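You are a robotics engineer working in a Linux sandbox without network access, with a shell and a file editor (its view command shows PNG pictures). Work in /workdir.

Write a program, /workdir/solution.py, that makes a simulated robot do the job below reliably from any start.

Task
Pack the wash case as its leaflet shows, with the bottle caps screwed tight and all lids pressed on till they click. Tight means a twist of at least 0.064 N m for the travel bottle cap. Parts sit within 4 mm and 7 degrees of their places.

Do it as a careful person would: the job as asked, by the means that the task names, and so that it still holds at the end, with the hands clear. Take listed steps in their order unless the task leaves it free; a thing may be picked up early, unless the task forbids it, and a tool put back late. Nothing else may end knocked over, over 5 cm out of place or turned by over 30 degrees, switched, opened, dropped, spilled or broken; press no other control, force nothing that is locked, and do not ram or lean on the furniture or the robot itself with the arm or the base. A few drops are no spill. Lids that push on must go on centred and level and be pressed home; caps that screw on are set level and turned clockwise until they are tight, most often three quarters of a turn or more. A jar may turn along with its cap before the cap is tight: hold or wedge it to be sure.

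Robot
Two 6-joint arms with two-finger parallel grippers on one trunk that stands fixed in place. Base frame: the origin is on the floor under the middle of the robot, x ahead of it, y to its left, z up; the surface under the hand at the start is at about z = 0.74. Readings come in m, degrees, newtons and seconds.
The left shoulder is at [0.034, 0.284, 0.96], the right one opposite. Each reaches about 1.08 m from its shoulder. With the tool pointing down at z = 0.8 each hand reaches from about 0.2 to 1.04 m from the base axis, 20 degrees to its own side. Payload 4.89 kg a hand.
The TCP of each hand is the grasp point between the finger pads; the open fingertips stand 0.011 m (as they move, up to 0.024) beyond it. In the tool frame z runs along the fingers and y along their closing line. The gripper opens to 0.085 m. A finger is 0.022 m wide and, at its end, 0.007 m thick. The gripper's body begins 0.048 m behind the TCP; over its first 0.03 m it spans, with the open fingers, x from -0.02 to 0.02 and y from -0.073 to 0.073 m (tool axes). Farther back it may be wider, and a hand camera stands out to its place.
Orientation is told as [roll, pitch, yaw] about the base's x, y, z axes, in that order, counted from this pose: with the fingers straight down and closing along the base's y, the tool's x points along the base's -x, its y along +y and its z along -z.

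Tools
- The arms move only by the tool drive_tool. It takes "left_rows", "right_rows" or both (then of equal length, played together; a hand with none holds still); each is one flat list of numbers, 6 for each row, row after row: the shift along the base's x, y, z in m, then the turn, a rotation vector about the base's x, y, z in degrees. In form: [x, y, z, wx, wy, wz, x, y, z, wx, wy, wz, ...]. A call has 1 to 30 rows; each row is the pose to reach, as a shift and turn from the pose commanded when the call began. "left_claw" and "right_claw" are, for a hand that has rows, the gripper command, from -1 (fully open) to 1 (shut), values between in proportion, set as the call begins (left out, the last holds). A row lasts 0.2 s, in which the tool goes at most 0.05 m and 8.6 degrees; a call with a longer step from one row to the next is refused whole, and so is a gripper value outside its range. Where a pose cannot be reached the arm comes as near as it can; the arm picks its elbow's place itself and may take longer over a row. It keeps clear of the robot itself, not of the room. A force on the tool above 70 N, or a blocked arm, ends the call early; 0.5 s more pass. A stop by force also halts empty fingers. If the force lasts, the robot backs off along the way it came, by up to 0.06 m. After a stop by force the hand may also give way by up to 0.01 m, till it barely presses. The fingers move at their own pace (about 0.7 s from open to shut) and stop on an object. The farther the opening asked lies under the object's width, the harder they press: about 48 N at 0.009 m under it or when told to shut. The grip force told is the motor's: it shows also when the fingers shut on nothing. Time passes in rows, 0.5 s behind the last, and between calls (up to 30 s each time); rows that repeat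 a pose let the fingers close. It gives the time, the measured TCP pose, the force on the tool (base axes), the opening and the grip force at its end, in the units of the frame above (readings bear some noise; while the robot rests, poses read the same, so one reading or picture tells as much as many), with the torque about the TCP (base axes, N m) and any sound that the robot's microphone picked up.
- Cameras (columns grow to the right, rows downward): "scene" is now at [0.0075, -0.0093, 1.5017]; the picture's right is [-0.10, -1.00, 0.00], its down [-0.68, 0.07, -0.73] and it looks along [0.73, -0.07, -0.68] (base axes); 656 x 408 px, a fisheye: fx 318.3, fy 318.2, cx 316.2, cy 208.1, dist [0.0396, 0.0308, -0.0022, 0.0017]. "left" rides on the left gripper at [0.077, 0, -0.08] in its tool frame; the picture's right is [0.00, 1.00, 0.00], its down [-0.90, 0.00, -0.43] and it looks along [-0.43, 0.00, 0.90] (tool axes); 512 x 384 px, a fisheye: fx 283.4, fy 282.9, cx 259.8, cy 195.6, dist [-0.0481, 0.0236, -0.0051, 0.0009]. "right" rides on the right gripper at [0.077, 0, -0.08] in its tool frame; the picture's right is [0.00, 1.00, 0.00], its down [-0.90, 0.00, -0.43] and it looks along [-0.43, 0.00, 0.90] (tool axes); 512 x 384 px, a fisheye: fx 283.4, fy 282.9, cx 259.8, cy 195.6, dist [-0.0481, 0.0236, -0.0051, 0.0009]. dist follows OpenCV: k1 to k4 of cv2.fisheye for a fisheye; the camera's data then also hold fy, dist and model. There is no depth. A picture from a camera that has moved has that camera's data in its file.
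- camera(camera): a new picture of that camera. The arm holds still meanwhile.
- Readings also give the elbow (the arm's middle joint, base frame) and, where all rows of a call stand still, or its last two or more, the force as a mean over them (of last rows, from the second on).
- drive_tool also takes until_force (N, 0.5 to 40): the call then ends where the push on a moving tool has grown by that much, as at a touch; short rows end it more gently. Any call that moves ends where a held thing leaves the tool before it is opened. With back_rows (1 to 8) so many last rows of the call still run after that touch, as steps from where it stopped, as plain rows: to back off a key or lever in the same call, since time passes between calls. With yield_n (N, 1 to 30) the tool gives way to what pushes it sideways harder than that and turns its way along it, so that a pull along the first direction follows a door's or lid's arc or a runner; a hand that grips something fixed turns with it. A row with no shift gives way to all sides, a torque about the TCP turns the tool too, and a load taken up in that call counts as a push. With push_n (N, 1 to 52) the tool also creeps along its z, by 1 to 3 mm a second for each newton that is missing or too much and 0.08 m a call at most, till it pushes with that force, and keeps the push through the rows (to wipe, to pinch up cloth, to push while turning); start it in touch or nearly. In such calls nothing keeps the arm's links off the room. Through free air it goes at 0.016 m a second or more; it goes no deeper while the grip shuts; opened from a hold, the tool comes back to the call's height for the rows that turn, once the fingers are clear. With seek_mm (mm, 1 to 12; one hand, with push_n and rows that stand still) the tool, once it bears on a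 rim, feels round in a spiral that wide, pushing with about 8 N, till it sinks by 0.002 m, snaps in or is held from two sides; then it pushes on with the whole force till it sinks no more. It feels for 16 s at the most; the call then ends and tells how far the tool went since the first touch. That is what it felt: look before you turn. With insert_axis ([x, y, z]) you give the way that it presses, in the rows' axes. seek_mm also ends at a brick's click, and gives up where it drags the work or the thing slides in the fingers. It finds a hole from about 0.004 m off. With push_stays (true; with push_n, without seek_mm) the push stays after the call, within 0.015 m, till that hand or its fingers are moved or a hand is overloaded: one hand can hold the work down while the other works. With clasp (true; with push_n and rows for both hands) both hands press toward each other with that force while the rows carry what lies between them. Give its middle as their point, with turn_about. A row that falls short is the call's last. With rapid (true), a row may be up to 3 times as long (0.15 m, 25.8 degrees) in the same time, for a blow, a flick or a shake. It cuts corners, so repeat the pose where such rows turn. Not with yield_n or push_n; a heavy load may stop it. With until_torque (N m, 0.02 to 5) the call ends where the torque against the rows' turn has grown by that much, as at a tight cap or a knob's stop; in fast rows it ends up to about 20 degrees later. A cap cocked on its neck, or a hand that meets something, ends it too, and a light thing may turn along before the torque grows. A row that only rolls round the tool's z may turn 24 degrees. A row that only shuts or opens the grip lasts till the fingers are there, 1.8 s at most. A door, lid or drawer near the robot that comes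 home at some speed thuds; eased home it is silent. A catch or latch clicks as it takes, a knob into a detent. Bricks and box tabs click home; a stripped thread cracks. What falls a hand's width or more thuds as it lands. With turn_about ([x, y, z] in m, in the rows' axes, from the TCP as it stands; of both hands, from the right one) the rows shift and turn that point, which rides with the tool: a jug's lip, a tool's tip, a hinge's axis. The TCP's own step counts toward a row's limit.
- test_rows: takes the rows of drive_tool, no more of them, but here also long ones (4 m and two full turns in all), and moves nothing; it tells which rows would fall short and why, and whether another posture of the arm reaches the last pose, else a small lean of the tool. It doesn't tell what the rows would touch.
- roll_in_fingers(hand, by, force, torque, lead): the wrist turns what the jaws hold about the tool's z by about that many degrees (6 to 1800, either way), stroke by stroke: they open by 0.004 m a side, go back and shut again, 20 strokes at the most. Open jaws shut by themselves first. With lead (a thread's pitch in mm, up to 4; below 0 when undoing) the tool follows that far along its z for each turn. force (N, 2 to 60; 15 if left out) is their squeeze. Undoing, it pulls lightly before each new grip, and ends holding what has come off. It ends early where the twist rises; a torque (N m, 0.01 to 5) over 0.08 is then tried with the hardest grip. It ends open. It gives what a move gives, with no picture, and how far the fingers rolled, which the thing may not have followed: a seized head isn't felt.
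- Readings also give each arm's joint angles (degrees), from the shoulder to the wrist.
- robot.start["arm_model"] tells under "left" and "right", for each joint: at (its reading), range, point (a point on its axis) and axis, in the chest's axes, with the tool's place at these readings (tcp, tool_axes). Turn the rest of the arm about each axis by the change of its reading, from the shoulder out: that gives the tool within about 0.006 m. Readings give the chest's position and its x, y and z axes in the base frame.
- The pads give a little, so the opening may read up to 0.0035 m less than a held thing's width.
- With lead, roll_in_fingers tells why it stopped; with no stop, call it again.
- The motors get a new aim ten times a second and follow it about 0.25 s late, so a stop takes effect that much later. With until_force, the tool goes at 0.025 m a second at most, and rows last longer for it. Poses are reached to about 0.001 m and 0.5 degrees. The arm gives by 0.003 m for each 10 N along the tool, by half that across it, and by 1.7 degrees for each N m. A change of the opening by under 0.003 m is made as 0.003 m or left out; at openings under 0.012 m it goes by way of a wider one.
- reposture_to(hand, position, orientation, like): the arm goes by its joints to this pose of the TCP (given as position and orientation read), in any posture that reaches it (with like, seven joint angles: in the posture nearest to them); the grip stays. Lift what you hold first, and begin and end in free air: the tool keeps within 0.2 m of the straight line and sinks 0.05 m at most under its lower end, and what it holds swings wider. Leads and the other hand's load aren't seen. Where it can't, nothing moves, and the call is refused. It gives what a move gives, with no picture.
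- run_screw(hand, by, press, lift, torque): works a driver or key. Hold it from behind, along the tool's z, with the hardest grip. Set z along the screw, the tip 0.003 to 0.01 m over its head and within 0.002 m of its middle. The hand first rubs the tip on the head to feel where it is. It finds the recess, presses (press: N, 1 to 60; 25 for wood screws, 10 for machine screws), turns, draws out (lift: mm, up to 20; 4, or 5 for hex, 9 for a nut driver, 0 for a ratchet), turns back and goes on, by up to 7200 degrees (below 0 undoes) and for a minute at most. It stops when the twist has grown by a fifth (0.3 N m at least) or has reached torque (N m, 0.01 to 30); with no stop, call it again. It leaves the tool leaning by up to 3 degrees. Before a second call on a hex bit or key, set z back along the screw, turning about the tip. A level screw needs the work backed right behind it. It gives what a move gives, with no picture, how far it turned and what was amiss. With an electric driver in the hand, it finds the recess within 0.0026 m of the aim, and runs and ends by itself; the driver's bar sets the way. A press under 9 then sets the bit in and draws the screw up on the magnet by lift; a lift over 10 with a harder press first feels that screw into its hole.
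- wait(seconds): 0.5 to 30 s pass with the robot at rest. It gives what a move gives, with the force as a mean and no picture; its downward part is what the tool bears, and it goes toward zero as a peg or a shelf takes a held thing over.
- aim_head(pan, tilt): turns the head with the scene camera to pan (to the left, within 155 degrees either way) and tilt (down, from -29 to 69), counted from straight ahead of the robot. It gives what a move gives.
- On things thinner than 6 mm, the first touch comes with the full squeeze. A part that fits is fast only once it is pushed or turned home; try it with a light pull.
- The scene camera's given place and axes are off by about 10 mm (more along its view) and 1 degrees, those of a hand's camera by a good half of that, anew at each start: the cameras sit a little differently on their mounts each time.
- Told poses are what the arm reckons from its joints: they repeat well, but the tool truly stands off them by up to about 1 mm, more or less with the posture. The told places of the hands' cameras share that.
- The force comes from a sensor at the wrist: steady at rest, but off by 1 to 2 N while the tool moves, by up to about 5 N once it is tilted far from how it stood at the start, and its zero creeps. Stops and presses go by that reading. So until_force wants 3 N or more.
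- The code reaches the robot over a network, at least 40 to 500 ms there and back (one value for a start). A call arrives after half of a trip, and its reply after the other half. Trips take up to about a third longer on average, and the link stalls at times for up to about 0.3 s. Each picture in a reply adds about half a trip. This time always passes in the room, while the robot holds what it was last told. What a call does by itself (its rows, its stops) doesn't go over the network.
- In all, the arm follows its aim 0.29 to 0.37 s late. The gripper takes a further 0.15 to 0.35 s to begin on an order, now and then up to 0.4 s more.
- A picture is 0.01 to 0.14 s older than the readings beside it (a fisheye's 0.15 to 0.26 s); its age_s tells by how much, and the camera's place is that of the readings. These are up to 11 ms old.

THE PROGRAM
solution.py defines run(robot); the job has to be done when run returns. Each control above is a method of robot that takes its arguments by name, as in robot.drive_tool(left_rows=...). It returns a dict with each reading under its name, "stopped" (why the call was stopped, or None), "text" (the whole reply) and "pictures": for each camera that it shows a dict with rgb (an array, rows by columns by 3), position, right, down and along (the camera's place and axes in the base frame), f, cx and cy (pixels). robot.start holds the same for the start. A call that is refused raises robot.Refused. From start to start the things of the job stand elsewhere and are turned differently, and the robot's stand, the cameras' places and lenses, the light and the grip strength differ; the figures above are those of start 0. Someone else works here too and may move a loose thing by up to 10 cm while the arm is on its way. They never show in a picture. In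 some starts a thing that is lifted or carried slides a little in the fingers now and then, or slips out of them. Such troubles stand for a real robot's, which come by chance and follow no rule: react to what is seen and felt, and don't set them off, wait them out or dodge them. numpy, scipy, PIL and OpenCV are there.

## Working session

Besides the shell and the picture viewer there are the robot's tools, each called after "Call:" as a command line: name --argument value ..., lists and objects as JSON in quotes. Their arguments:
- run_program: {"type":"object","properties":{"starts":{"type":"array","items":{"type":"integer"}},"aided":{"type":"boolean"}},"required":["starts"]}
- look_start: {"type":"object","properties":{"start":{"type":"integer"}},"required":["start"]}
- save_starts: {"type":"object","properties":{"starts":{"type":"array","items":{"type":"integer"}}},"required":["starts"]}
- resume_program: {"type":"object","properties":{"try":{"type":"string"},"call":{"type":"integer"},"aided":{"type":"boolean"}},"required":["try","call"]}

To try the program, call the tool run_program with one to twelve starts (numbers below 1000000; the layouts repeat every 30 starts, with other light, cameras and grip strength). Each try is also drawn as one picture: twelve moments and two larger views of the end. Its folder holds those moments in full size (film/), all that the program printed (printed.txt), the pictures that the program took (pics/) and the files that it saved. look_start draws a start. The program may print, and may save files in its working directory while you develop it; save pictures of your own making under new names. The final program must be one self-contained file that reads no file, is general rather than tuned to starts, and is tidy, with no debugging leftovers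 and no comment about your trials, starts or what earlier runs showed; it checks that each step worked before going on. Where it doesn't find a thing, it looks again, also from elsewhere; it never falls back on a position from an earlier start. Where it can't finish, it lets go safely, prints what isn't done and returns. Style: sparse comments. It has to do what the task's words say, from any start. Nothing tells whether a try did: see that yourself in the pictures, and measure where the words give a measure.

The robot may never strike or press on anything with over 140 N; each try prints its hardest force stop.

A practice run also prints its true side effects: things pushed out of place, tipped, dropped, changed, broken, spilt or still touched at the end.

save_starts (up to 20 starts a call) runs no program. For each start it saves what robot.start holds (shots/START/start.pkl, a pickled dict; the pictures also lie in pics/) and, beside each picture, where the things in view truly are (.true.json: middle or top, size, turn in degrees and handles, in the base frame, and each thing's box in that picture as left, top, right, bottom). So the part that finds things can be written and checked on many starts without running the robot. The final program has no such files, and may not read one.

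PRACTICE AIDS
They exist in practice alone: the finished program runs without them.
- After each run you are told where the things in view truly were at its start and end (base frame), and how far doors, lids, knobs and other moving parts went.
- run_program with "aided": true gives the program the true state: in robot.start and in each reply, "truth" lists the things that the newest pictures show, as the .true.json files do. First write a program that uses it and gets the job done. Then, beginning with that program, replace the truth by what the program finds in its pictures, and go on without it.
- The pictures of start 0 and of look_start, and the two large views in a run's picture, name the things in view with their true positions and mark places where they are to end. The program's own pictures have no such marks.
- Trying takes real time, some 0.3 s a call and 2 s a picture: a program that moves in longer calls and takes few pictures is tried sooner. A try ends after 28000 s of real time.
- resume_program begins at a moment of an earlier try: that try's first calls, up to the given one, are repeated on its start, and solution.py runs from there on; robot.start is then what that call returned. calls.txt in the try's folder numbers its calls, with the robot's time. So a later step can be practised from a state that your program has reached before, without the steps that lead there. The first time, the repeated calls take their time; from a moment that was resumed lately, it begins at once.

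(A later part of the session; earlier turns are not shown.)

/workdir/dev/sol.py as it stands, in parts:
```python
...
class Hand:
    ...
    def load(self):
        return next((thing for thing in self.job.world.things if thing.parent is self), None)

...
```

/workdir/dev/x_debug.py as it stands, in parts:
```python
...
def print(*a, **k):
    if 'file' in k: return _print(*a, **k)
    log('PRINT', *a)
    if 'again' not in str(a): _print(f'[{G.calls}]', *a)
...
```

Call:
run_program --starts '[3001,3002,3003,3004,3005,3006,3007,3008,3009,3010,3011,3012]'

```text
start 3001: the program ran to its end; ended at 1080 s after 506 calls; force stops 0; side effects: none; picture: runs/049_start3001/film.png
truly, at the start (base frame, m): wash case middle [0.803, -0.017, 0.757], turned -88.0 degrees; shampoo bottle middle [0.779, 0.493, 0.781], turned -119.0 degrees; shower gel bottle middle [0.734, 0.331, 0.781], turned 17.0 degrees; conditioner bottle middle [0.888, 0.427, 0.781], turned -66.0 degrees; day cream pot middle [0.673, 0.202, 0.754], turned 75.0 degrees; night cream pot middle [0.673, 0.119, 0.754], turned -64.0 degrees; toothbrush tube middle [0.836, 0.164, 0.789], turned 74.0 degrees; travel soap dish middle [0.656, -0.052, 0.749], turned -19.0 degrees; guest soap middle [0.618, -0.213, 0.752], turned 66.0 degrees; travel bottle cap middle [0.862, 0.252, 0.75], turned 95.0 degrees; travel bottle cap middle [0.669, 0.396, 0.75], turned -85.0 degrees; travel bottle cap middle [0.927, 0.276, 0.75], turned 50.0 degrees; cream pot lid middle [0.648, 0.282, 0.748], turned -157.0 degrees; cream pot lid middle [0.771, 0.184, 0.748], turned 168.0 degrees; soap dish lid middle [0.644, -0.347, 0.751], turned -21.0 degrees; wash case lid middle [0.872, -0.374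, 0.797], turned -137.0 degrees
truly, at the end (base frame, m): wash case middle [0.803, -0.016, 0.757], turned -89.0 degrees; shampoo bottle middle [0.834, 0.058, 0.789], turned 177.0 degrees; shower gel bottle middle [0.835, 0.006, 0.789], turned -79.0 degrees; conditioner bottle middle [0.836, -0.045, 0.789], turned 91.0 degrees; day cream pot middle [0.77, 0.058, 0.779], turned 7.0 degrees; night cream pot middle [0.771, 0.003, 0.779], turned -23.0 degrees; toothbrush tube middle [0.836, -0.094, 0.794], turned -175.0 degrees; travel soap dish middle [0.772, -0.07, 0.775], turned 91.0 degrees; guest soap middle [0.772, -0.07, 0.783], turned 92.0 degrees; travel bottle cap middle [0.836, -0.045, 0.828], turned 12.0 degrees; travel bottle cap middle [0.834, 0.058, 0.828], turned 51.0 degrees; travel bottle cap middle [0.835, 0.006, 0.828], turned -176.0 degrees; cream pot lid middle [0.771, 0.003, 0.795], turned 24.0 degrees; cream pot lid middle [0.77, 0.058, 0.795], turned 169.0 degrees; soap dish lid middle [0.772, -0.07, 0.789], turned 91.0 degrees; wash case lid middle [0.803, -0.016, 0.821], turned 91.0 degrees
the night cream pot has moved; trying again
The wash case is packed and shut.

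start 3002: the program ran to its end; ended at 1033 s after 477 calls; force stops 0; side effects: none; picture: runs/049_start3002/film.png
truly, at the start (base frame, m): wash case middle [0.73, 0.145, 0.757], turned 147.0 degrees; shampoo bottle middle [0.666, 0.555, 0.781], turned 101.0 degrees; shower gel bottle middle [0.907, 0.181, 0.781], turned 62.0 degrees; conditioner bottle middle [0.838, 0.376, 0.781], turned 24.0 degrees; day cream pot middle [0.83, 0.451, 0.754], turned 24.0 degrees; night cream pot middle [0.774, 0.525, 0.754], turned 76.0 degrees; toothbrush tube middle [0.716, 0.305, 0.789], turned -166.0 degrees; travel soap dish middle [0.864, -0.054, 0.749], turned 107.0 degrees; guest soap middle [0.718, -0.06, 0.752], turned -179.0 degrees; travel bottle cap middle [0.952, 0.383, 0.75], turned 27.0 degrees; travel bottle cap middle [0.887, 0.524, 0.75], turned -33.0 degrees; travel bottle cap middle [0.782, 0.314, 0.75], turned 38.0 degrees; cream pot lid middle [0.732, 0.402, 0.748], turned 154.0 degrees; cream pot lid middle [0.642, 0.306, 0.748], turned 91.0 degrees; soap dish lid middle [0.72, -0.367, 0.751], turned 149.0 degrees; wash case lid middle [0.821, -0.205, 0.797], turned 175.0 degrees
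truly, at the end (base frame, m): wash case middle [0.731, 0.145, 0.757], turned 147.0 degrees; shampoo bottle middle [0.777, 0.078, 0.789], turned -126.0 degrees; shower gel bottle middle [0.734, 0.106, 0.789], turned -26.0 degrees; conditioner bottle middle [0.69, 0.134, 0.789], turned -59.0 degrees; day cream pot middle [0.811, 0.131, 0.779], turned -117.0 degrees; night cream pot middle [0.764, 0.16, 0.779], turned -107.0 degrees; toothbrush tube middle [0.647, 0.161, 0.794], turned 132.0 degrees; travel soap dish middle [0.703, 0.199, 0.775], turned 147.0 degrees; travel bottle cap middle [0.734, 0.106, 0.828], turned -163.0 degrees; travel bottle cap middle [0.777, 0.078, 0.828], turned -80.0 degrees; travel bottle cap middle [0.69, 0.134, 0.828], turned 134.0 degrees; cream pot lid middle [0.764, 0.16, 0.795], turned 81.0 degrees; cream pot lid middle [0.811, 0.131, 0.795], turned -172.0 degrees; soap dish lid middle [0.703, 0.199, 0.789], turned -33.0 degrees; wash case lid middle [0.731, 0.145, 0.821], turned -32.0 degrees
The wash case is packed and shut.

start 3003: the program ran to its end; ended at 1157 s after 486 calls; force stops 0; side effects: none; picture: runs/049_start3003/film.png
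truly, at the start (base frame, m): wash case middle [0.809, -0.029, 0.757], turned -73.0 degrees; shampoo bottle middle [0.646, 0.126, 0.781], turned 119.0 degrees; shower gel bottle middle [0.73, 0.286, 0.781], turned 105.0 degrees; conditioner bottle middle [0.712, 0.207, 0.781], turned 98.0 degrees; day cream pot middle [0.647, 0.023, 0.754], turned 118.0 degrees; night cream pot middle [0.623, 0.194, 0.754], turned 80.0 degrees; toothbrush tube middle [0.997, 0.371, 0.789], turned -5.0 degrees; travel soap dish middle [0.626, -0.11, 0.749], turned -88.0 degrees; guest soap middle [0.696, -0.24, 0.752], turned -142.0 degrees; travel bottle cap middle [0.805, 0.38, 0.75], turned -39.0 degrees; travel bottle cap middle [0.825, 0.152, 0.75], turned -102.0 degrees; travel bottle cap middle [0.888, 0.148, 0.75], turned -163.0 degrees; cream pot lid middle [0.873, 0.248, 0.748], turned -118.0 degrees; cream pot lid middle [0.663, 0.398, 0.748], turned 160.0 degrees; soap dish lid middle [0.659, -0.402, 0.751], turned -114.0 degrees; wash case lid middle [0.941, -0.347, 0.797], turned 37.0 degrees
truly, at the end (base frame, m): wash case middle [0.809, -0.028, 0.757], turned -73.0 degrees; shampoo bottle middle [0.819, 0.052, 0.789], turned 38.0 degrees; shower gel bottle middle [0.834, 0.002, 0.789], turned 23.0 degrees; conditioner bottle middle [0.849, -0.047, 0.789], turned -161.0 degrees; day cream pot middle [0.757, 0.034, 0.779], turned 121.0 degrees; night cream pot middle [0.774, -0.019, 0.779], turned 139.0 degrees; toothbrush tube middle [0.862, -0.094, 0.794], turned -115.0 degrees; travel soap dish middle [0.794, -0.088, 0.775], turned 107.0 degrees; guest soap middle [0.794, -0.089, 0.783], turned 107.0 degrees; travel bottle cap middle [0.819, 0.052, 0.828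], turned 91.0 degrees; travel bottle cap middle [0.834, 0.002, 0.828], turned 107.0 degrees; travel bottle cap middle [0.849, -0.047, 0.828], turned 59.0 degrees; cream pot lid middle [0.757, 0.034, 0.795], turned -113.0 degrees; cream pot lid middle [0.774, -0.019, 0.795], turned 149.0 degrees; soap dish lid middle [0.794, -0.088, 0.789], turned -73.0 degrees; wash case lid middle [0.809, -0.028, 0.821], turned -73.0 degrees
the night cream pot's lid has moved; trying again
The wash case is packed and shut.

start 3004: the program ran to its end; ended at 1016 s after 510 calls; force stops 0; side effects: none; picture: runs/049_start3004/film.png
truly, at the start (base frame, m): wash case middle [0.786, 0.02, 0.757], turned -88.0 degrees; shampoo bottle middle [0.918, 0.301, 0.781], turned 109.0 degrees; shower gel bottle middle [0.866, 0.398, 0.781], turned -44.0 degrees; conditioner bottle middle [0.835, 0.303, 0.781], turned 153.0 degrees; day cream pot middle [0.665, -0.039, 0.754], turned 140.0 degrees; night cream pot middle [0.866, 0.222, 0.754], turned 93.0 degrees; toothbrush tube middle [0.684, 0.243, 0.789], turned 22.0 degrees; travel soap dish middle [0.7, -0.156, 0.749], turned -79.0 degrees; guest soap middle [0.64, -0.259, 0.752], turned 4.0 degrees; travel bottle cap middle [0.994, 0.395, 0.75], turned 96.0 degrees; travel bottle cap middle [0.701, 0.42, 0.75], turned 168.0 degrees; travel bottle cap middle [0.905, 0.086, 0.75], turned -58.0 degrees; cream pot lid middle [0.631, 0.144, 0.748], turned 151.0 degrees; cream pot lid middle [0.735, 0.352, 0.748], turned 15.0 degrees; soap dish lid middle [0.828, -0.169, 0.751], turned 62.0 degrees; wash case lid middle [0.854, -0.349, 0.797], turned -1.0 degrees
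truly, at the end (base frame, m): wash case middle [0.786, 0.02, 0.757], turned -88.0 degrees; shampoo bottle middle [0.816, 0.095, 0.789], turned 134.0 degrees; shower gel bottle middle [0.818, 0.044, 0.789], turned -119.0 degrees; conditioner bottle middle [0.82, -0.009, 0.789], turned 57.0 degrees; day cream pot middle [0.753, 0.093, 0.779], turned 52.0 degrees; night cream pot middle [0.754, 0.039, 0.779], turned 136.0 degrees; toothbrush tube middle [0.821, -0.057, 0.794], turned 134.0 degrees; travel soap dish middle [0.757, -0.034, 0.775], turned -88.0 degrees; guest soap middle [0.757, -0.036, 0.783], turned -88.0 degrees; travel bottle cap middle [0.818, 0.044, 0.828], turned 82.0 degrees; travel bottle cap middle [0.82, -0.009, 0.828], turned 172.0 degrees; travel bottle cap middle [0.816, 0.095, 0.828], turned -23.0 degrees; cream pot lid middle [0.754, 0.039, 0.795], turned 134.0 degrees; cream pot lid middle [0.753, 0.093, 0.795], turned -63.0 degrees; soap dish lid middle [0.757, -0.034, 0.789], turned 92.0 degrees; wash case lid middle [0.786, 0.02, 0.821], turned -88.0 degrees
The wash case is packed and shut.

start 3005: the program ran to its end; ended at 982 s after 477 calls; force stops 0; side effects: none; picture: runs/049_start3005/film.png
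truly, at the start (base frame, m): wash case middle [0.788, 0.103, 0.757], turned -175.0 degrees; shampoo bottle middle [0.905, -0.052, 0.781], turned -89.0 degrees; shower gel bottle middle [0.748, 0.427, 0.781], turned -31.0 degrees; conditioner bottle middle [0.885, 0.353, 0.781], turned -104.0 degrees; day cream pot middle [0.891, 0.235, 0.754], turned -36.0 degrees; night cream pot middle [0.993, 0.297, 0.754], turned -168.0 degrees; toothbrush tube middle [0.829, 0.336, 0.789], turned 124.0 degrees; travel soap dish middle [0.669, -0.092, 0.749], turned -127.0 degrees; guest soap middle [0.848, -0.145, 0.752], turned -167.0 degrees; travel bottle cap middle [0.842, -0.053, 0.75], turned 27.0 degrees; travel bottle cap middle [0.71, 0.345, 0.75], turned -116.0 degrees; travel bottle cap middle [0.823, 0.255, 0.75], turned 27.0 degrees; cream pot lid middle [0.674, 0.265, 0.748], turned -154.0 degrees; cream pot lid middle [0.613, 0.134, 0.748], turned -173.0 degrees; soap dish lid middle [0.687, -0.358, 0.751], turned 148.0 degrees; wash case lid middle [0.954, -0.389, 0.797], turned -91.0 degrees
truly, at the end (base frame, m): wash case middle [0.79, 0.103, 0.757], turned -176.0 degrees; shampoo bottle middle [0.867, 0.076, 0.789], turned -141.0 degrees; shower gel bottle middle [0.815, 0.073, 0.789], turned -104.0 degrees; conditioner bottle middle [0.763, 0.068, 0.789], turned -143.0 degrees; day cream pot middle [0.861, 0.139, 0.779], turned 19.0 degrees; night cream pot middle [0.807, 0.135, 0.779], turned 76.0 degrees; toothbrush tube middle [0.713, 0.065, 0.794], turned -31.0 degrees; travel soap dish middle [0.734, 0.13, 0.775], turned -176.0 degrees; guest soap middle [0.734, 0.13, 0.783], turned 4.0 degrees; travel bottle cap middle [0.763, 0.068, 0.828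], turned -62.0 degrees; travel bottle cap middle [0.867, 0.076, 0.828], turned 13.0 degrees; travel bottle cap middle [0.815, 0.073, 0.828], turned 16.0 degrees; cream pot lid middle [0.861, 0.139, 0.795], turned 150.0 degrees; cream pot lid middle [0.807, 0.135, 0.795], turned 121.0 degrees; soap dish lid middle [0.734, 0.13, 0.789], turned -175.0 degrees; wash case lid middle [0.79, 0.103, 0.821], turned -176.0 degrees
The wash case is packed and shut.

start 3006: the program ran to its end; ended at 1216 s after 484 calls; force stops 0; side effects: none; picture: runs/049_start3006/film.png
truly, at the start (base frame, m): wash case middle [0.796, -0.003, 0.757], turned -90.0 degrees; shampoo bottle middle [0.91, -0.007, 0.781], turned -110.0 degrees; shower gel bottle middle [0.85, 0.408, 0.781], turned -99.0 degrees; conditioner bottle middle [0.814, 0.218, 0.781], turned -85.0 degrees; day cream pot middle [0.911, 0.295, 0.754], turned 34.0 degrees; night cream pot middle [0.696, 0.199, 0.754], turned 26.0 degrees; toothbrush tube middle [0.693, 0.29, 0.789], turned -27.0 degrees; travel soap dish middle [0.649, 0.046, 0.749], turned -1.0 degrees; guest soap middle [0.637, -0.086, 0.752], turned -25.0 degrees; travel bottle cap middle [0.628, 0.247, 0.75], turned 66.0 degrees; travel bottle cap middle [0.779, 0.159, 0.75], turned 36.0 degrees; travel bottle cap middle [0.898, 0.14, 0.75], turned 13.0 degrees; cream pot lid middle [0.902, 0.205, 0.748], turned 160.0 degrees; cream pot lid middle [0.633, 0.398, 0.748], turned -64.0 degrees; soap dish lid middle [0.892, -0.2, 0.751], turned -106.0 degrees; wash case lid middle [0.795, -0.389, 0.797], turned 157.0 degrees
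truly, at the end (base frame, m): wash case middle [0.798, -0.003, 0.757], turned -91.0 degrees; shampoo bottle middle [0.833, 0.07, 0.789], turned 167.0 degrees; shower gel bottle middle [0.831, 0.018, 0.789], turned -158.0 degrees; conditioner bottle middle [0.83, -0.034, 0.789], turned 6.0 degrees; day cream pot middle [0.769, 0.071, 0.779], turned 23.0 degrees; night cream pot middle [0.767, 0.016, 0.779], turned 37.0 degrees; toothbrush tube middle [0.828, -0.083, 0.794], turned 81.0 degrees; travel soap dish middle [0.765, -0.057, 0.775], turned -91.0 degrees; guest soap middle [0.765, -0.057, 0.783], turned -92.0 degrees; travel bottle cap middle [0.83, -0.034, 0.828], turned -33.0 degrees; travel bottle cap middle [0.831, 0.018, 0.828], turned -93.0 degrees; travel bottle cap middle [0.833, 0.07, 0.828], turned 70.0 degrees; cream pot lid middle [0.769, 0.071, 0.795], turned 69.0 degrees; cream pot lid middle [0.767, 0.016, 0.795], turned -95.0 degrees; soap dish lid middle [0.765, -0.057, 0.789], turned -91.0 degrees; wash case lid middle [0.798, -0.003, 0.821], turned -91.0 degrees
The wash case is packed and shut.

start 3007: the program ran to its end; ended at 1052 s after 497 calls; force stops 0; side effects: none; picture: runs/049_start3007/film.png
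truly, at the start (base frame, m): wash case middle [0.809, -0.009, 0.757], turned -90.0 degrees; shampoo bottle middle [0.973, 0.367, 0.781], turned -173.0 degrees; shower gel bottle middle [0.881, 0.198, 0.781], turned 176.0 degrees; conditioner bottle middle [0.659, 0.287, 0.781], turned -83.0 degrees; day cream pot middle [0.762, 0.381, 0.754], turned 97.0 degrees; night cream pot middle [0.663, 0.11, 0.754], turned -35.0 degrees; toothbrush tube middle [0.7, 0.188, 0.789], turned -112.0 degrees; travel soap dish middle [0.684, -0.035, 0.749], turned 77.0 degrees; guest soap middle [0.676, -0.323, 0.752], turned -89.0 degrees; travel bottle cap middle [0.763, 0.251, 0.75], turned -168.0 degrees; travel bottle cap middle [0.966, 0.297, 0.75], turned -46.0 degrees; travel bottle cap middle [0.598, 0.193, 0.75], turned -60.0 degrees; cream pot lid middle [0.781, 0.155, 0.748], turned -99.0 degrees; cream pot lid middle [0.839, 0.327, 0.748], turned -177.0 degrees; soap dish lid middle [0.687, -0.45, 0.751], turned 34.0 degrees; wash case lid middle [0.819, -0.262, 0.797], turned -85.0 degrees
truly, at the end (base frame, m): wash case middle [0.81, -0.008, 0.757], turned -92.0 degrees; shampoo bottle middle [0.846, 0.064, 0.789], turned 145.0 degrees; shower gel bottle middle [0.844, 0.012, 0.789], turned 141.0 degrees; conditioner bottle middle [0.842, -0.039, 0.789], turned -58.0 degrees; day cream pot middle [0.782, 0.067, 0.779], turned 20.0 degrees; night cream pot middle [0.78, 0.012, 0.779], turned -35.0 degrees; toothbrush tube middle [0.84, -0.089, 0.794], turned 156.0 degrees; travel soap dish middle [0.776, -0.06, 0.775], turned 88.0 degrees; guest soap middle [0.776, -0.062, 0.783], turned -92.0 degrees; travel bottle cap middle [0.846, 0.064, 0.828], turned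 -5.0 degrees; travel bottle cap middle [0.842, -0.039, 0.829], turned -134.0 degrees; cream pot lid middle [0.78, 0.012, 0.795], turned -99.0 degrees; cream pot lid middle [0.782, 0.067, 0.795], turned 101.0 degrees; soap dish lid middle [0.776, -0.06, 0.789], turned 88.0 degrees; wash case lid middle [0.81, -0.008, 0.821], turned 88.0 degrees
the shampoo bottle's cap has moved; trying again
The wash case is packed and shut.

start 3008: the program ran to its end; ended at 1010 s after 488 calls; force stops 0; side effects: none; picture: runs/049_start3008/film.png
truly, at the start (base frame, m): wash case middle [0.797, 0.034, 0.757], turned 168.0 degrees; shampoo bottle middle [0.96, 0.294, 0.781], turned 71.0 degrees; shower gel bottle middle [0.675, 0.482, 0.781], turned -143.0 degrees; conditioner bottle middle [0.797, 0.393, 0.781], turned 162.0 degrees; day cream pot middle [0.72, 0.18, 0.754], turned -170.0 degrees; night cream pot middle [0.7, 0.377, 0.754], turned 40.0 degrees; toothbrush tube middle [0.883, 0.192, 0.789], turned 40.0 degrees; travel soap dish middle [0.834, -0.141, 0.749], turned -166.0 degrees; guest soap middle [0.742, -0.134, 0.752], turned 95.0 degrees; travel bottle cap middle [0.882, 0.302, 0.75], turned -101.0 degrees; travel bottle cap middle [0.698, 0.284, 0.75], turned -35.0 degrees; travel bottle cap middle [0.818, 0.233, 0.75], turned -23.0 degrees; cream pot lid middle [0.665, -0.106, 0.748], turned -36.0 degrees; cream pot lid middle [0.615, 0.319, 0.748], turned -156.0 degrees; soap dish lid middle [0.687, -0.293, 0.751], turned -89.0 degrees; wash case lid middle [0.837, -0.378, 0.797], turned -77.0 degrees
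truly, at the end (base frame, m): wash case middle [0.798, 0.03, 0.757], turned 168.0 degrees; shampoo bottle middle [0.865, -0.016, 0.789], turned 45.0 degrees; shower gel bottle middle [0.814, -0.006, 0.789], turned 134.0 degrees; conditioner bottle middle [0.763, 0.005, 0.789], turned 79.0 degrees; day cream pot middle [0.877, 0.046, 0.779], turned -61.0 degrees; night cream pot middle [0.824, 0.057, 0.779], turned 131.0 degrees; toothbrush tube middle [0.715, 0.015, 0.794], turned -2.0 degrees; travel soap dish middle [0.752, 0.071, 0.775], turned 168.0 degrees; guest soap middle [0.751, 0.07, 0.783], turned 168.0 degrees; travel bottle cap middle [0.865, -0.016, 0.828], turned -177.0 degrees; travel bottle cap middle [0.763, 0.005, 0.828], turned 87.0 degrees; travel bottle cap middle [0.814, -0.006, 0.828], turned -167.0 degrees; cream pot lid middle [0.824, 0.057, 0.795], turned -84.0 degrees; cream pot lid middle [0.877, 0.046, 0.795], turned -38.0 degrees; soap dish lid middle [0.752, 0.071, 0.789], turned -13.0 degrees; wash case lid middle [0.798, 0.03, 0.821], turned 168.0 degrees
The wash case is packed and shut.

start 3009: the program ran to its end; ended at 1148 s after 527 calls; force stops 0; side effects: none; picture: runs/049_start3009/film.png
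truly, at the start (base frame, m): wash case middle [0.812, 0.047, 0.757], turned 180.0 degrees; shampoo bottle middle [0.863, 0.217, 0.781], turned 55.0 degrees; shower gel bottle middle [0.777, 0.339, 0.781], turned -119.0 degrees; conditioner bottle middle [0.737, 0.446, 0.781], turned 153.0 degrees; day cream pot middle [0.817, 0.412, 0.754], turned -68.0 degrees; night cream pot middle [0.647, 0.001, 0.754], turned 127.0 degrees; toothbrush tube middle [0.633, 0.464, 0.789], turned 64.0 degrees; travel soap dish middle [0.623, -0.213, 0.749], turned -76.0 degrees; guest soap middle [0.711, -0.224, 0.752], turned -50.0 degrees; travel bottle cap middle [0.885, 0.376, 0.75], turned 44.0 degrees; travel bottle cap middle [0.895, 0.157, 0.75], turned -100.0 degrees; travel bottle cap middle [0.7, 0.182, 0.75], turned 4.0 degrees; cream pot lid middle [0.668, 0.334, 0.748], turned 148.0 degrees; cream pot lid middle [0.765, 0.276, 0.748], turned 176.0 degrees; soap dish lid middle [0.677, -0.431, 0.751], turned -173.0 degrees; wash case lid middle [0.866, -0.329, 0.797], turned 87.0 degrees
truly, at the end (base frame, m): wash case middle [0.815, 0.045, 0.757], turned 180.0 degrees; shampoo bottle middle [0.889, 0.013, 0.789], turned 152.0 degrees; shower gel bottle middle [0.838, 0.013, 0.789], turned 76.0 degrees; conditioner bottle middle [0.786, 0.013, 0.789], turned 71.0 degrees; day cream pot middle [0.888, 0.075, 0.779], turned -81.0 degrees; night cream pot middle [0.835, 0.076, 0.779], turned 92.0 degrees; toothbrush tube middle [0.736, 0.013, 0.794], turned -15.0 degrees; travel soap dish middle [0.761, 0.077, 0.775], turned 0.0 degrees; guest soap middle [0.761, 0.076, 0.783], turned 180.0 degrees; travel bottle cap middle [0.889, 0.013, 0.828], turned 22.0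 degrees; travel bottle cap middle [0.786, 0.013, 0.828], turned 88.0 degrees; travel bottle cap middle [0.838, 0.013, 0.828], turned 114.0 degrees; cream pot lid middle [0.888, 0.075, 0.795], turned -33.0 degrees; cream pot lid middle [0.835, 0.076, 0.795], turned 126.0 degrees; soap dish lid middle [0.761, 0.077, 0.789], turned 0.0 degrees; wash case lid middle [0.815, 0.045, 0.821], turned 0.0 degrees
the day cream pot slipped out of the fingers; trying again
the day cream pot's lid has moved; trying again
The wash case is packed and shut.

start 3010: the program ran to its end; ended at 1083 s after 518 calls; force stops 0; side effects: none; picture: runs/049_start3010/film.png
truly, at the start (base frame, m): wash case middle [0.858, 0.086, 0.757], turned 175.0 degrees; shampoo bottle middle [0.928, 0.231, 0.781], turned 143.0 degrees; shower gel bottle middle [0.774, 0.35, 0.781], turned -46.0 degrees; conditioner bottle middle [1.01, 0.323, 0.781], turned -74.0 degrees; day cream pot middle [0.679, 0.455, 0.754], turned 117.0 degrees; night cream pot middle [0.666, 0.06, 0.754], turned -133.0 degrees; toothbrush tube middle [0.664, 0.297, 0.789], turned 129.0 degrees; travel soap dish middle [0.696, -0.116, 0.749], turned -21.0 degrees; guest soap middle [0.817, -0.118, 0.752], turned -105.0 degrees; travel bottle cap middle [0.859, 0.21, 0.75], turned 34.0 degrees; travel bottle cap middle [0.833, 0.425, 0.75], turned 35.0 degrees; travel bottle cap middle [0.921, 0.363, 0.75], turned -99.0 degrees; cream pot lid middle [0.784, 0.236, 0.748], turned 105.0 degrees; cream pot lid middle [0.936, 0.461, 0.748], turned 179.0 degrees; soap dish lid middle [0.679, -0.293, 0.751], turned -159.0 degrees; wash case lid middle [0.943, -0.301, 0.797], turned 117.0 degrees
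truly, at the end (base frame, m): wash case middle [0.861, 0.085, 0.757], turned 175.0 degrees; shampoo bottle middle [0.933, 0.048, 0.789], turned 146.0 degrees; shower gel bottle middle [0.881, 0.051, 0.789], turned 69.0 degrees; conditioner bottle middle [0.829, 0.055, 0.789], turned -18.0 degrees; night cream pot middle [0.883, 0.115, 0.779], turned 113.0 degrees; toothbrush tube middle [0.779, 0.059, 0.794], turned -26.0 degrees; travel soap dish middle [0.809, 0.12, 0.775], turned -4.0 degrees; travel bottle cap middle [0.829, 0.055, 0.828], turned -102.0 degrees; travel bottle cap middle [0.933, 0.048, 0.828], turned 48.0 degrees; travel bottle cap middle [0.881, 0.051, 0.828], turned 115.0 degrees; cream pot lid middle [0.883, 0.115, 0.795], turned 20.0 degrees; cream pot lid middle [0.937, 0.11, 0.795], turned 25.0 degrees; soap dish lid middle [0.809, 0.12, 0.789], turned 176.0 degrees; wash case lid middle [0.861, 0.085, 0.821], turned 175.0 degrees
The wash case is packed and shut.

start 3011: the program ran to its end; ended at 1033 s after 501 calls; force stops 0; side effects: none; picture: runs/049_start3011/film.png
truly, at the start (base frame, m): wash case middle [0.729, 0.014, 0.757], turned -19.0 degrees; shampoo bottle middle [0.885, 0.186, 0.781], turned -178.0 degrees; shower gel bottle middle [0.812, 0.177, 0.781], turned -172.0 degrees; conditioner bottle middle [0.901, 0.056, 0.781], turned 146.0 degrees; day cream pot middle [0.655, 0.438, 0.754], turned 96.0 degrees; night cream pot middle [0.782, 0.475, 0.754], turned -160.0 degrees; toothbrush tube middle [0.717, 0.171, 0.789], turned -120.0 degrees; travel soap dish middle [0.663, -0.177, 0.749], turned 126.0 degrees; guest soap middle [0.821, -0.169, 0.752], turned -42.0 degrees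; travel bottle cap middle [0.856, 0.442, 0.75], turned 176.0 degrees; travel bottle cap middle [0.938, 0.263, 0.75], turned -116.0 degrees; travel bottle cap middle [0.909, 0.351, 0.75], turned 174.0 degrees; cream pot lid middle [0.632, 0.188, 0.748], turned -63.0 degrees; cream pot lid middle [0.693, 0.348, 0.748], turned 142.0 degrees; soap dish lid middle [0.634, -0.36, 0.751], turned 125.0 degrees; wash case lid middle [0.813, -0.386, 0.797], turned 97.0 degrees
truly, at the end (base frame, m): wash case middle [0.724, 0.013, 0.757], turned -19.0 degrees; shampoo bottle middle [0.665, 0.067, 0.789], turned 149.0 degrees; shower gel bottle middle [0.714, 0.05, 0.789], turned 158.0 degrees; conditioner bottle middle [0.763, 0.033, 0.789], turned -67.0 degrees; day cream pot middle [0.644, 0.008, 0.779], turned 66.0 degrees; night cream pot middle [0.696, -0.009, 0.779], turned 125.0 degrees; toothbrush tube middle [0.81, 0.016, 0.794], turned -140.0 degrees; travel soap dish middle [0.764, -0.034, 0.775], turned -19.0 degrees; guest soap middle [0.764, -0.033, 0.783], turned 161.0 degrees; travel bottle cap middle [0.665, 0.067, 0.828], turned 173.0 degrees; travel bottle cap middle [0.763, 0.033, 0.828], turned -29.0 degrees; travel bottle cap middle [0.714, 0.05, 0.828], turned 43.0 degrees; cream pot lid middle [0.696, -0.009, 0.795], turned -133.0 degrees; cream pot lid middle [0.644, 0.008, 0.795], turned -127.0 degrees; soap dish lid middle [0.764, -0.034, 0.789], turned -19.0 degrees; wash case lid middle [0.724, 0.013, 0.821], turned -19.0 degrees
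The wash case is packed and shut.

start 3012: the program ran to its end; ended at 1177 s after 567 calls; force stops 0; side effects: none; picture: runs/049_start3012/film.png
truly, at the start (base frame, m): wash case middle [0.786, 0.002, 0.757], turned -86.0 degrees; shampoo bottle middle [0.876, 0.156, 0.781], turned -78.0 degrees; shower gel bottle middle [0.962, 0.282, 0.781], turned -88.0 degrees; conditioner bottle middle [0.789, 0.265, 0.781], turned -142.0 degrees; day cream pot middle [0.875, 0.358, 0.754], turned 73.0 degrees; night cream pot middle [0.608, 0.271, 0.754], turned 124.0 degrees; toothbrush tube middle [0.693, 0.249, 0.789], turned -130.0 degrees; travel soap dish middle [0.647, -0.017, 0.749], turned -11.0 degrees; guest soap middle [0.67, -0.185, 0.752], turned -151.0 degrees; travel bottle cap middle [0.92, -0.15, 0.75], turned 133.0 degrees; travel bottle cap middle [0.626, 0.186, 0.75], turned -84.0 degrees; travel bottle cap middle [0.654, 0.466, 0.75], turned 79.0 degrees; cream pot lid middle [0.642, 0.351, 0.748], turned -43.0 degrees; cream pot lid middle [0.609, 0.105, 0.748], turned 63.0 degrees; soap dish lid middle [0.705, -0.288, 0.751], turned 116.0 degrees; wash case lid middle [0.95, -0.368, 0.797], turned -47.0 degrees
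truly, at the end (base frame, m): wash case middle [0.786, 0.003, 0.757], turned -87.0 degrees; shampoo bottle middle [0.815, 0.078, 0.789], turned -174.0 degrees; shower gel bottle middle [0.818, 0.027, 0.789], turned -176.0 degrees; conditioner bottle middle [0.821, -0.025, 0.789], turned 128.0 degrees; day cream pot middle [0.752, 0.075, 0.779], turned 149.0 degrees; night cream pot middle [0.754, 0.02, 0.779], turned 98.0 degrees; toothbrush tube middle [0.822, -0.074, 0.794], turned -148.0 degrees; travel soap dish middle [0.758, -0.052, 0.775], turned -87.0 degrees; guest soap middle [0.757, -0.052, 0.783], turned -86.0 degrees; travel bottle cap middle [0.818, 0.027, 0.828], turned 86.0 degrees; travel bottle cap middle [0.821, -0.025, 0.828], turned -13.0 degrees; travel bottle cap middle [0.815, 0.078, 0.828], turned -65.0 degrees; cream pot lid middle [0.754, 0.02, 0.795], turned -100.0 degrees; cream pot lid middle [0.752, 0.075, 0.795], turned -164.0 degrees; soap dish lid middle [0.758, -0.052, 0.789], turned 93.0 degrees; wash case lid middle [0.786, 0.003, 0.821], turned 93.0 degrees
the shampoo bottle's cap slipped out of the fingers; trying again
the soap dish slipped out of the fingers; trying again
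the soap dish is not in its place; trying again
the soap dish lid has moved; trying again
The wash case is packed and shut.
```

```bash
cd /workdir/runs/049_start3007; ls . film pics | head -40; grep -n "until_torque" calls.txt | cut -c1-260 | head -60; head -5 calls.txt | cut -c1-300
```

```text
.:
calls.txt
film
film.png
pics
printed.txt
solution.py

film:
00_0s.png
01_42s.png
02_80s.png
03_122s.png
04_182s.png
05_262s.png
06_327s.png
07_461s.png
08_631s.png
09_827s.png
10_922s.png
11_1052s.png

pics:
000_left.json
000_left.png
000_right.json
000_right.png
000_scene.json
000_scene.png
004_right.json
004_right.png
006_right.json
006_right.png
009_right.json
009_right.png
011_right.json
011_right.png
014_right.json
014_right.png
017_right.json
1 3.1 s drive_tool
2 7.0 s drive_tool
3 7.2 s camera
4 10.1 s drive_tool
5 10.3 s camera
```

```bash
cd /workdir/dev; python3 - <<'E'
import pickle,glob
for f in sorted(glob.glob('../runs/04[68]_*/end_truth.pkl'))[:30]:
    t=pickle.load(open(f,'rb'))
    if f.endswith('046_start160/end_truth.pkl') or 0: print(t)
    try:
        print(f[8:22],[ (round(x['middle'][2],5)) for x in t if 'cap' in x['name']], [ (round(x['middle'][2],5)) for x in t if x['name'].endswith('bottle')])
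    except Exception as e: print(f,e,str(t)[:500]); break
E
```

```text
../runs/046_start150/end_truth.pkl 'middle' [{'name': 'wash case', 'centre': [0.785, -0.007, 0.757], 'size': [0.218, 0.143, 0.034], 'yaw': -90.0, 'tilt': 0, 'foot_top_z': [0.74, 0.774]}, {'name': 'shampoo bottle', 'centre': [0.818, 0.067, 0.789], 'size': [0.036, 0.036, 0.083], 'yaw': -48.0, 'tilt': 0, 'foot_top_z': [0.748, 0.831]}, {'name': 'shower gel bottle', 'centre': [0.818, 0.014, 0.789], 'size': [0.036, 0.036, 0.083], 'yaw': 74.0, 'tilt': 0, 'foot_top_z': [0.748, 0.831]}, {'name': 'conditioner bottle', 'centre': [0.817, -0.038, 0.78
```

```bash
cd /workdir/runs/049_start3007; awk '{printf "%s:%s%s ", $1,$2,($4=="camera"?"C":"")} END{print ""}' calls.txt | fold -w 220; cat /workdir/dev/src/20_parts.py | sed -n 1,200p
```

```text
1:3.1 2:7.0 3:7.2C 4:10.1 5:10.3C 6:14.2 7:14.3C 8:19.0 9:19.2C 10:23.8 11:23.9C 12:28.5 13:28.7C 14:35.3 15:38.9 16:39.1C 17:41.8 18:42.0C 19:45.8 20:46.0C 21:50.9 22:51.1C 23:55.9 24:56.1C 25:60.8 26:61.0C 27:73.0 28:7
5.8 29:76.0C 30:79.8 31:80.0C 32:81.2 33:83.7 34:83.9C 35:85.0 36:88.4 37:88.6C 38:91.1 39:91.3C 40:98.6 41:99.6 42:99.8C 43:101.0 44:102.8 45:104.0 46:106.2 47:110.7 48:112.9 49:114.9 50:115.1C 51:121.8 52:125.6 53:125.
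8C 54:131.1 55:131.2C 56:132.4 57:135.0 58:135.1C 59:136.3 60:139.7 61:139.9C 62:142.2 63:142.4C 64:148.7 65:148.8C 66:150.0 67:151.8 68:153.0 69:155.3 70:159.9 71:161.9 72:163.9 73:164.0C 74:170.6 75:172.2 76:172.4C 77:
178.3 78:178.4C 79:179.6 80:182.2 81:182.4C 82:183.6 83:187.0 84:187.1C 85:189.7 86:189.9C 87:197.3 88:199.3 89:199.5C 90:200.7 91:202.4 92:203.6 93:205.8 94:210.3 95:212.3 96:214.3 97:214.5C 98:218.4 99:218.6C 100:222.4
 101:222.6C 102:223.7 103:228.9 104:229.1C 105:231.2 106:235.7 107:235.9C 108:238.9 109:239.1C 110:240.2 111:245.4 112:245.6C 113:246.7 114:248.9 115:249.1C 116:251.6 117:251.8C 118:257.4 119:257.5C 120:259.1 121:260.9 1
22:262.1 123:264.3 124:266.4 125:268.6 126:270.2 127:270.3C 128:274.3 129:274.5C 130:277.6 131:279.8 132:281.8 133:286.8 134:291.8 135:293.8 136:296.0 137:300.9 138:305.9 139:307.4 140:309.6 141:311.6 142:316.6 143:318.8
 144:320.8 145:321.8 146:323.8 147:324.9 148:326.9 149:329.1 150:330.6 151:335.1 152:335.2C 153:341.0 154:345.4 155:345.6C 156:346.8 157:351.9 158:352.1C 159:353.2 160:355.4 161:355.6C 162:357.9 163:358.1C 164:365.4 165:
366.6 166:366.7C 167:368.9 168:370.6 169:371.9 170:374.2 171:376.3 172:378.3 173:379.9 174:380.1C 175:383.9 176:384.1C 177:387.0 178:389.4 179:391.4 180:396.4 181:401.4 182:403.4 183:405.6 184:410.6 185:415.6 186:416.9 1
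87:419.4 188:421.3 189:426.3 190:428.6 191:430.6 192:431.8 193:433.8 194:434.8 195:436.8 196:439.0 197:440.6 198:446.5 199:448.7 200:448.9C 201:454.3 202:454.5C 203:455.6 204:460.9 205:461.0C 206:462.2 207:464.6 208:464.
7C 209:467.0 210:467.2C 211:474.7 212:476.1 213:476.3C 214:478.0 215:479.8 216:480.9 217:483.4 218:485.4 219:487.6 220:489.2 221:489.4C 222:495.9 223:502.5 224:504.3 225:504.5C 226:507.4 227:509.6 228:511.6 229:516.6 230
:521.4 231:523.4 232:525.6 233:530.6 234:535.1 235:536.5 236:538.9 237:540.9 238:546.7 239:549.1 240:551.1 241:552.2 242:554.2 243:555.2 244:557.2 245:559.4 246:561.4 247:564.2 248:564.4C 249:569.2 250:569.4C 251:570.6 2
52:572.6 253:572.8C 254:573.9 255:577.5 256:577.6C 257:580.0 258:580.2C 259:587.6 260:587.8C 261:588.9 262:590.9 263:592.1 264:594.5 265:599.4 266:601.6 267:603.6 268:603.7C 269:609.7 270:616.7 271:616.9C 272:621.4 273:6
21.6C 274:622.7 275:627.5 276:627.6C 277:628.8 278:631.2 279:631.3C 280:633.9 281:634.0C 282:640.8 283:641.0C 284:642.9 285:644.5 286:645.7 287:648.1 288:650.6 289:652.6 290:654.8 291:655.0C 292:661.5 293:663.7 294:663.9
C 295:666.7 296:666.8C 297:668.0 298:672.8 299:672.9C 300:674.1 301:676.5 302:676.6C 303:679.4 304:679.5C 305:684.2 306:684.4C 307:685.5 308:687.1 309:688.3 310:690.5 311:692.9 312:695.2 313:697.4 314:697.6C 315:700.5 31
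6:700.7C 317:704.3 318:704.5C 319:705.6 320:710.8 321:710.9C 322:712.1 323:714.3 324:714.4C 325:716.7 326:716.9C 327:723.7 328:723.8C 329:725.2 330:727.1 331:728.3 332:730.5 333:732.1 334:734.1 335:736.1 336:736.2C 337:7
40.3 338:740.4C 339:744.0 340:746.4 341:748.4 342:750.0 343:751.5 344:757.4 345:757.7C 346:760.5 347:760.6C 348:761.8 349:767.0 350:767.1C 351:768.3 352:770.5 353:770.6C 354:772.9 355:773.1C 356:779.3 357:779.5C 358:781.
5 359:783.5 360:784.6 361:787.0 362:788.8 363:791.1 364:793.1 365:793.3C 366:797.4 367:797.5C 368:800.8 369:803.2 370:805.2 371:806.8 372:808.9 373:812.1 374:812.3C 375:814.9 376:815.0C 377:816.1 378:821.3 379:821.5C 380
:822.6 381:824.4 382:824.6C 383:826.9 384:827.1C 385:831.4 386:831.6C 387:832.7 388:835.3 389:836.5 390:838.7 391:840.9 392:842.9 393:845.0 394:845.2C 395:850.4 396:856.2 397:856.4C 398:860.0 399:860.1C 400:861.2 401:866
.2 402:866.4C 403:867.5 404:869.7 405:869.9C 406:872.2 407:872.4C 408:879.1 409:879.3C 410:881.1 411:882.9 412:884.1 413:886.5 414:889.2 415:891.1 416:893.4 417:893.5C 418:896.5 419:896.7C 420:901.7 421:901.9C 422:903.0 
423:908.0 424:908.1C 425:909.4 426:911.6 427:911.8C 428:914.4 429:914.6C 430:922.0 431:924.4 432:924.5C 433:926.7 434:928.9 435:930.1 436:932.3 437:934.1 438:934.3C 439:935.4 440:936.8 441:938.0 442:940.2 443:942.4 444:9
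44.8 445:946.6 446:946.8C 447:947.9 448:949.5 449:950.6 450:952.9 451:955.0 452:957.2 453:959.1 454:961.1 455:963.1 456:963.2C 457:968.4 458:968.6C 459:972.2 460:974.4 461:976.3 462:978.3 463:979.9 464:981.4 465:987.4 46
6:989.2 467:989.4C 468:994.9 469:996.9 470:997.0C 471:998.2 472:999.5 473:999.7C 474:1000.8 475:1003.4 476:1003.6C 477:1006.1 478:1006.3C 479:1013.5 480:1017.1 481:1017.2C 482:1020.5 483:1025.3 484:1026.5 485:1028.9 486:
1031.0 487:1033.4 488:1035.0 489:1035.2C 490:1037.7 491:1037.9C 492:1039.2 493:1041.2 494:1043.2 495:1045.1 496:1046.7 497:1052.2 
# ---------------------------------------------------------------- the things, in millimetres

CIRCLE = np.array([(np.cos(angle), np.sin(angle)) for angle in (np.arange(40) + 0.5) * np.pi / 20])


class Solid:
    """A rounded box or cylinder; each level is a height and how far the side is set in there."""

    def __init__(self, half_x, half_y, radius, levels, x=0.0, y=0.0):
        corners = np.sign(CIRCLE) * (half_x - radius, half_y - radius) + (x, y)
        self.points = MM * np.vstack([np.c_[corners + (radius - inset) * CIRCLE, np.full(40, z)]
                                      for z, inset in levels])
        low, high = levels[0][0], levels[-1][0]
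        self.middle = MM * np.array([x, y, (low + high) / 2])
        self.core = MM * np.array([half_x - radius, half_y - radius])
        self.radius, self.half_height = MM * radius, MM * (high - low) / 2

    def distance(self, points):
        offset = np.abs(points - self.middle)
        x, y = offset[..., 0] - self.core[0], offset[..., 1] - self.core[1]
        side = np.hypot(np.maximum(x, 0), np.maximum(y, 0)) + np.minimum(np.maximum(x, y), 0) - self.radius
        top = offset[..., 2] - self.half_height
        return np.hypot(np.maximum(side, 0), np.maximum(top, 0)) + np.minimum(np.maximum(side, top), 0)

    def skin(self):
        """Points all over the surface, on the faces as well as at the corners."""
        axes = [np.linspace(-half, half, int(half / 0.01) + 2) for half in (*self.core + self.radius, self.half_height)]
        grid = self.middle + np.stack(np.meshgrid(*axes), -1).reshape(-1, 3)
        return np.vstack([self.points[::2], grid[np.abs(self.distance(grid)) < MM]])

    def ring(self, inset, z):
        half = self.core + self.radius
        round_it = CIRCLE / np.abs(CIRCLE).max(1, keepdims=True) if self.core.any() else CIRCLE
        return np.c_[round_it * (half - inset * MM), np.full(len(CIRCLE), z * MM)]


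def cylinder(radius, levels, x=0.0, y=0.0):
    return Solid(radius, radius, radius, levels, x, y)


@dataclass
class Hold:
    """A way to grip a part: its width there, the height of the fingertips, the way across it."""
    width: float
    tips: float
    yaw: float = 0.0
    aside: float = 0.0
    cost: float = 0.0


@dataclass
class Kind:
    colour: str
    seen: list
    holds: list = field(default_factory=list)
    squeeze: float = 8.0
    headroom: float = 17.0
    oblong: bool = False
    unseen: list = field(default_factory=list)
    holes: list = field(default_factory=list)
    # Two rings (inset, height) with a bright rim or band between them that tells one end from the other.
    mark: tuple = ()

    def __post_init__(self):
        self.solids = self.seen + self.unseen
        self.points = np.vstack([solid.points for solid in self.solids])
        self.skin = np.vstack([solid.skin() for solid in self.solids])
        self.height = self.points[:, 2].max()
        self.radius = norm(self.points[:, :2]).max()

    def distance(self, points):
        return np.min([solid.distance(points) for solid in self.solids], axis=0)


def bottle(colour):
    return Kind(colour, [cylinder(18, [(0, 1), (1, 0), (64, 0), (70, 5)]), cylinder(10.5, [(70, 0), (83, 0)])],
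                [Hold(36, 42), Hold(36, 20, cost=3), Hold(21, 72.5, cost=4)])


def pot(colour):
    return Kind(colour, [cylinder(21, [(0, 1), (1, 0), (20.5, 0)]), cylinder(17.3, [(20, 0), (27.8, 0)])],
                [Hold(42, 11.5)], squeeze=3.5, headroom=12, mark=((0.5, 27.8), (7, 27.8)))


TUBE = Kind("teal", [cylinder(12.6, [(0, 2), (2, 0), (94, 0), (96.8, 1.2), (98, 4)])],
            [Hold(25.5, 56), Hold(25.5, 68, cost=2), Hold(25.5, 36, cost=3), Hold(25.5, 10, cost=6)],
            headroom=22, mark=((0, 56), (0, 65)))
CAP = Kind("white", [cylinder(15, [(0, 0), (19.5, 0), (20.5, 1)])], [Hold(30, 6)], mark=((0.5, 0), (7, 0)))
POT_LID = Kind("white", [cylinder(21, [(0, 0), (15.6, 0), (16.3, 0.7)])], [Hold(42, 3.5)], mark=((0.5, 0), (7, 0)))
DISH = Kind("red", [Solid(40, 28, 5, [(0, 1.4), (1.4, 0), (10, 0)]), Solid(36.8, 24.8, 2, [(10, 0), (18.5, 0)])],
            [Hold(73.5, 11.5, 90, aside, abs(aside) / 30) for aside in (0, -18, 18)]
            + [Hold(80, 3, 90, cost=3), Hold(56, 3, cost=12)],
            oblong=True, mark=((0.5, 18.5), (7, 18.5)))
SOAP = Kind("soap", [Solid(31, 19, 7.5, [(0, 7), (2, 2), (7, 0), (17, 0), (22, 2), (24, 7)])],
            [Hold(62, 11, 90), Hold(38, 11, cost=0.5)], squeeze=4.5, oblong=True)
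DISH_LID = Kind("red", [Solid(39.9, 27.9, 5, [(0, 0.5), (0.5, 0), (17.6, 0), (20.4, 1.2), (21.6, 4)])],
                [Hold(80, 10, 90, aside, cost) for aside, cost in ((0, 0), (-19, 0.6), (19, 0.6), (-22, 5), (22, 5))]
                + [Hold(56, 10, cost=12)],
                oblong=True, mark=((0.5, 0), (7, 0)))
CASE_LID = Kind("navy", [Solid(39.1, 6.4, 1, [(105.3, 0), (114, 0)])]
                + [Solid(4.5, 6.4, 1, [(90, 0), (106, 0)], x) for x in (-34.6, 34.6)],
                [Hold(13.5, 94), Hold(78.5, 94, 90, cost=20)], squeeze=14, headroom=22, oblong=True,
                unseen=[Solid(109, 71.5, 8, [(0, 0), (90, 0)])])
CASE = Kind("tray", [Solid(105.2, 67.8, 6, [(25, 0), (34, 0)])], oblong=True,
            unseen=[Solid(109, 71.5, 8, [(0, 0), (25, 0)])],
            holes=[(-74.2, 32.3, 18.7), (-22.1, 32.3, 18.7), (30.1, 32.3, 18.7), (79.4, 32.3, 13.7)])


@dataclass
class Seat:
    """Where a part's foot belongs on its host; how much higher it stands on the rim, and when just set in."""
    x: float
    y: float
    z: float
    rim: float
    loose: float = 0.0
    fasten: str = ""


# The leaflet's steps in their order: name, kind, host, seat.
PACKING = [
    ("shampoo bottle", bottle("pink"), "wash case", Seat(-74.2, 32.3, 8, 26)),
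    ("shower gel bottle", bottle("green"), "wash case", Seat(-22.1, 32.3, 8, 26)),
    ("conditioner bottle", bottle("yellow"), "wash case", Seat(30.1, 32.3, 8, 26)),
    *[(f"{name} bottle's cap", CAP, f"{name} bottle", Seat(0, 0, 70, 13, 5, "screw"))
      for name in ("shampoo", "shower gel", "conditioner")],
    ("toothbrush tube", TUBE, "wash case", Seat(79.4, 32.3, 5, 29)),
    ("day cream pot", pot("orange"), "wash case", Seat(-74.2, -31.1, 25, 9)),
    ("night cream pot", pot("purple"), "wash case", Seat(-19.1, -31.1, 25, 9)),
    *[(f"{name} cream pot's lid", POT_LID, f"{name} cream pot", Seat(0, 0, 22, 6, 1, "press"))
      for name in ("day", "night")],
    ("soap dish", DISH, "wash case", Seat(54.1, -31.1, 26, 8)),
    ("soap", SOAP, "soap dish", Seat(0, 0, 5, 14, 3.5)),
    ("soap dish lid", DISH_LID, "soap dish", Seat(0, 0, 12, 7, 1, "press")),
    ("wash case lid", CASE_LID, "wash case", Seat(0, 0, 24, 10, 1, "press")),
]
```

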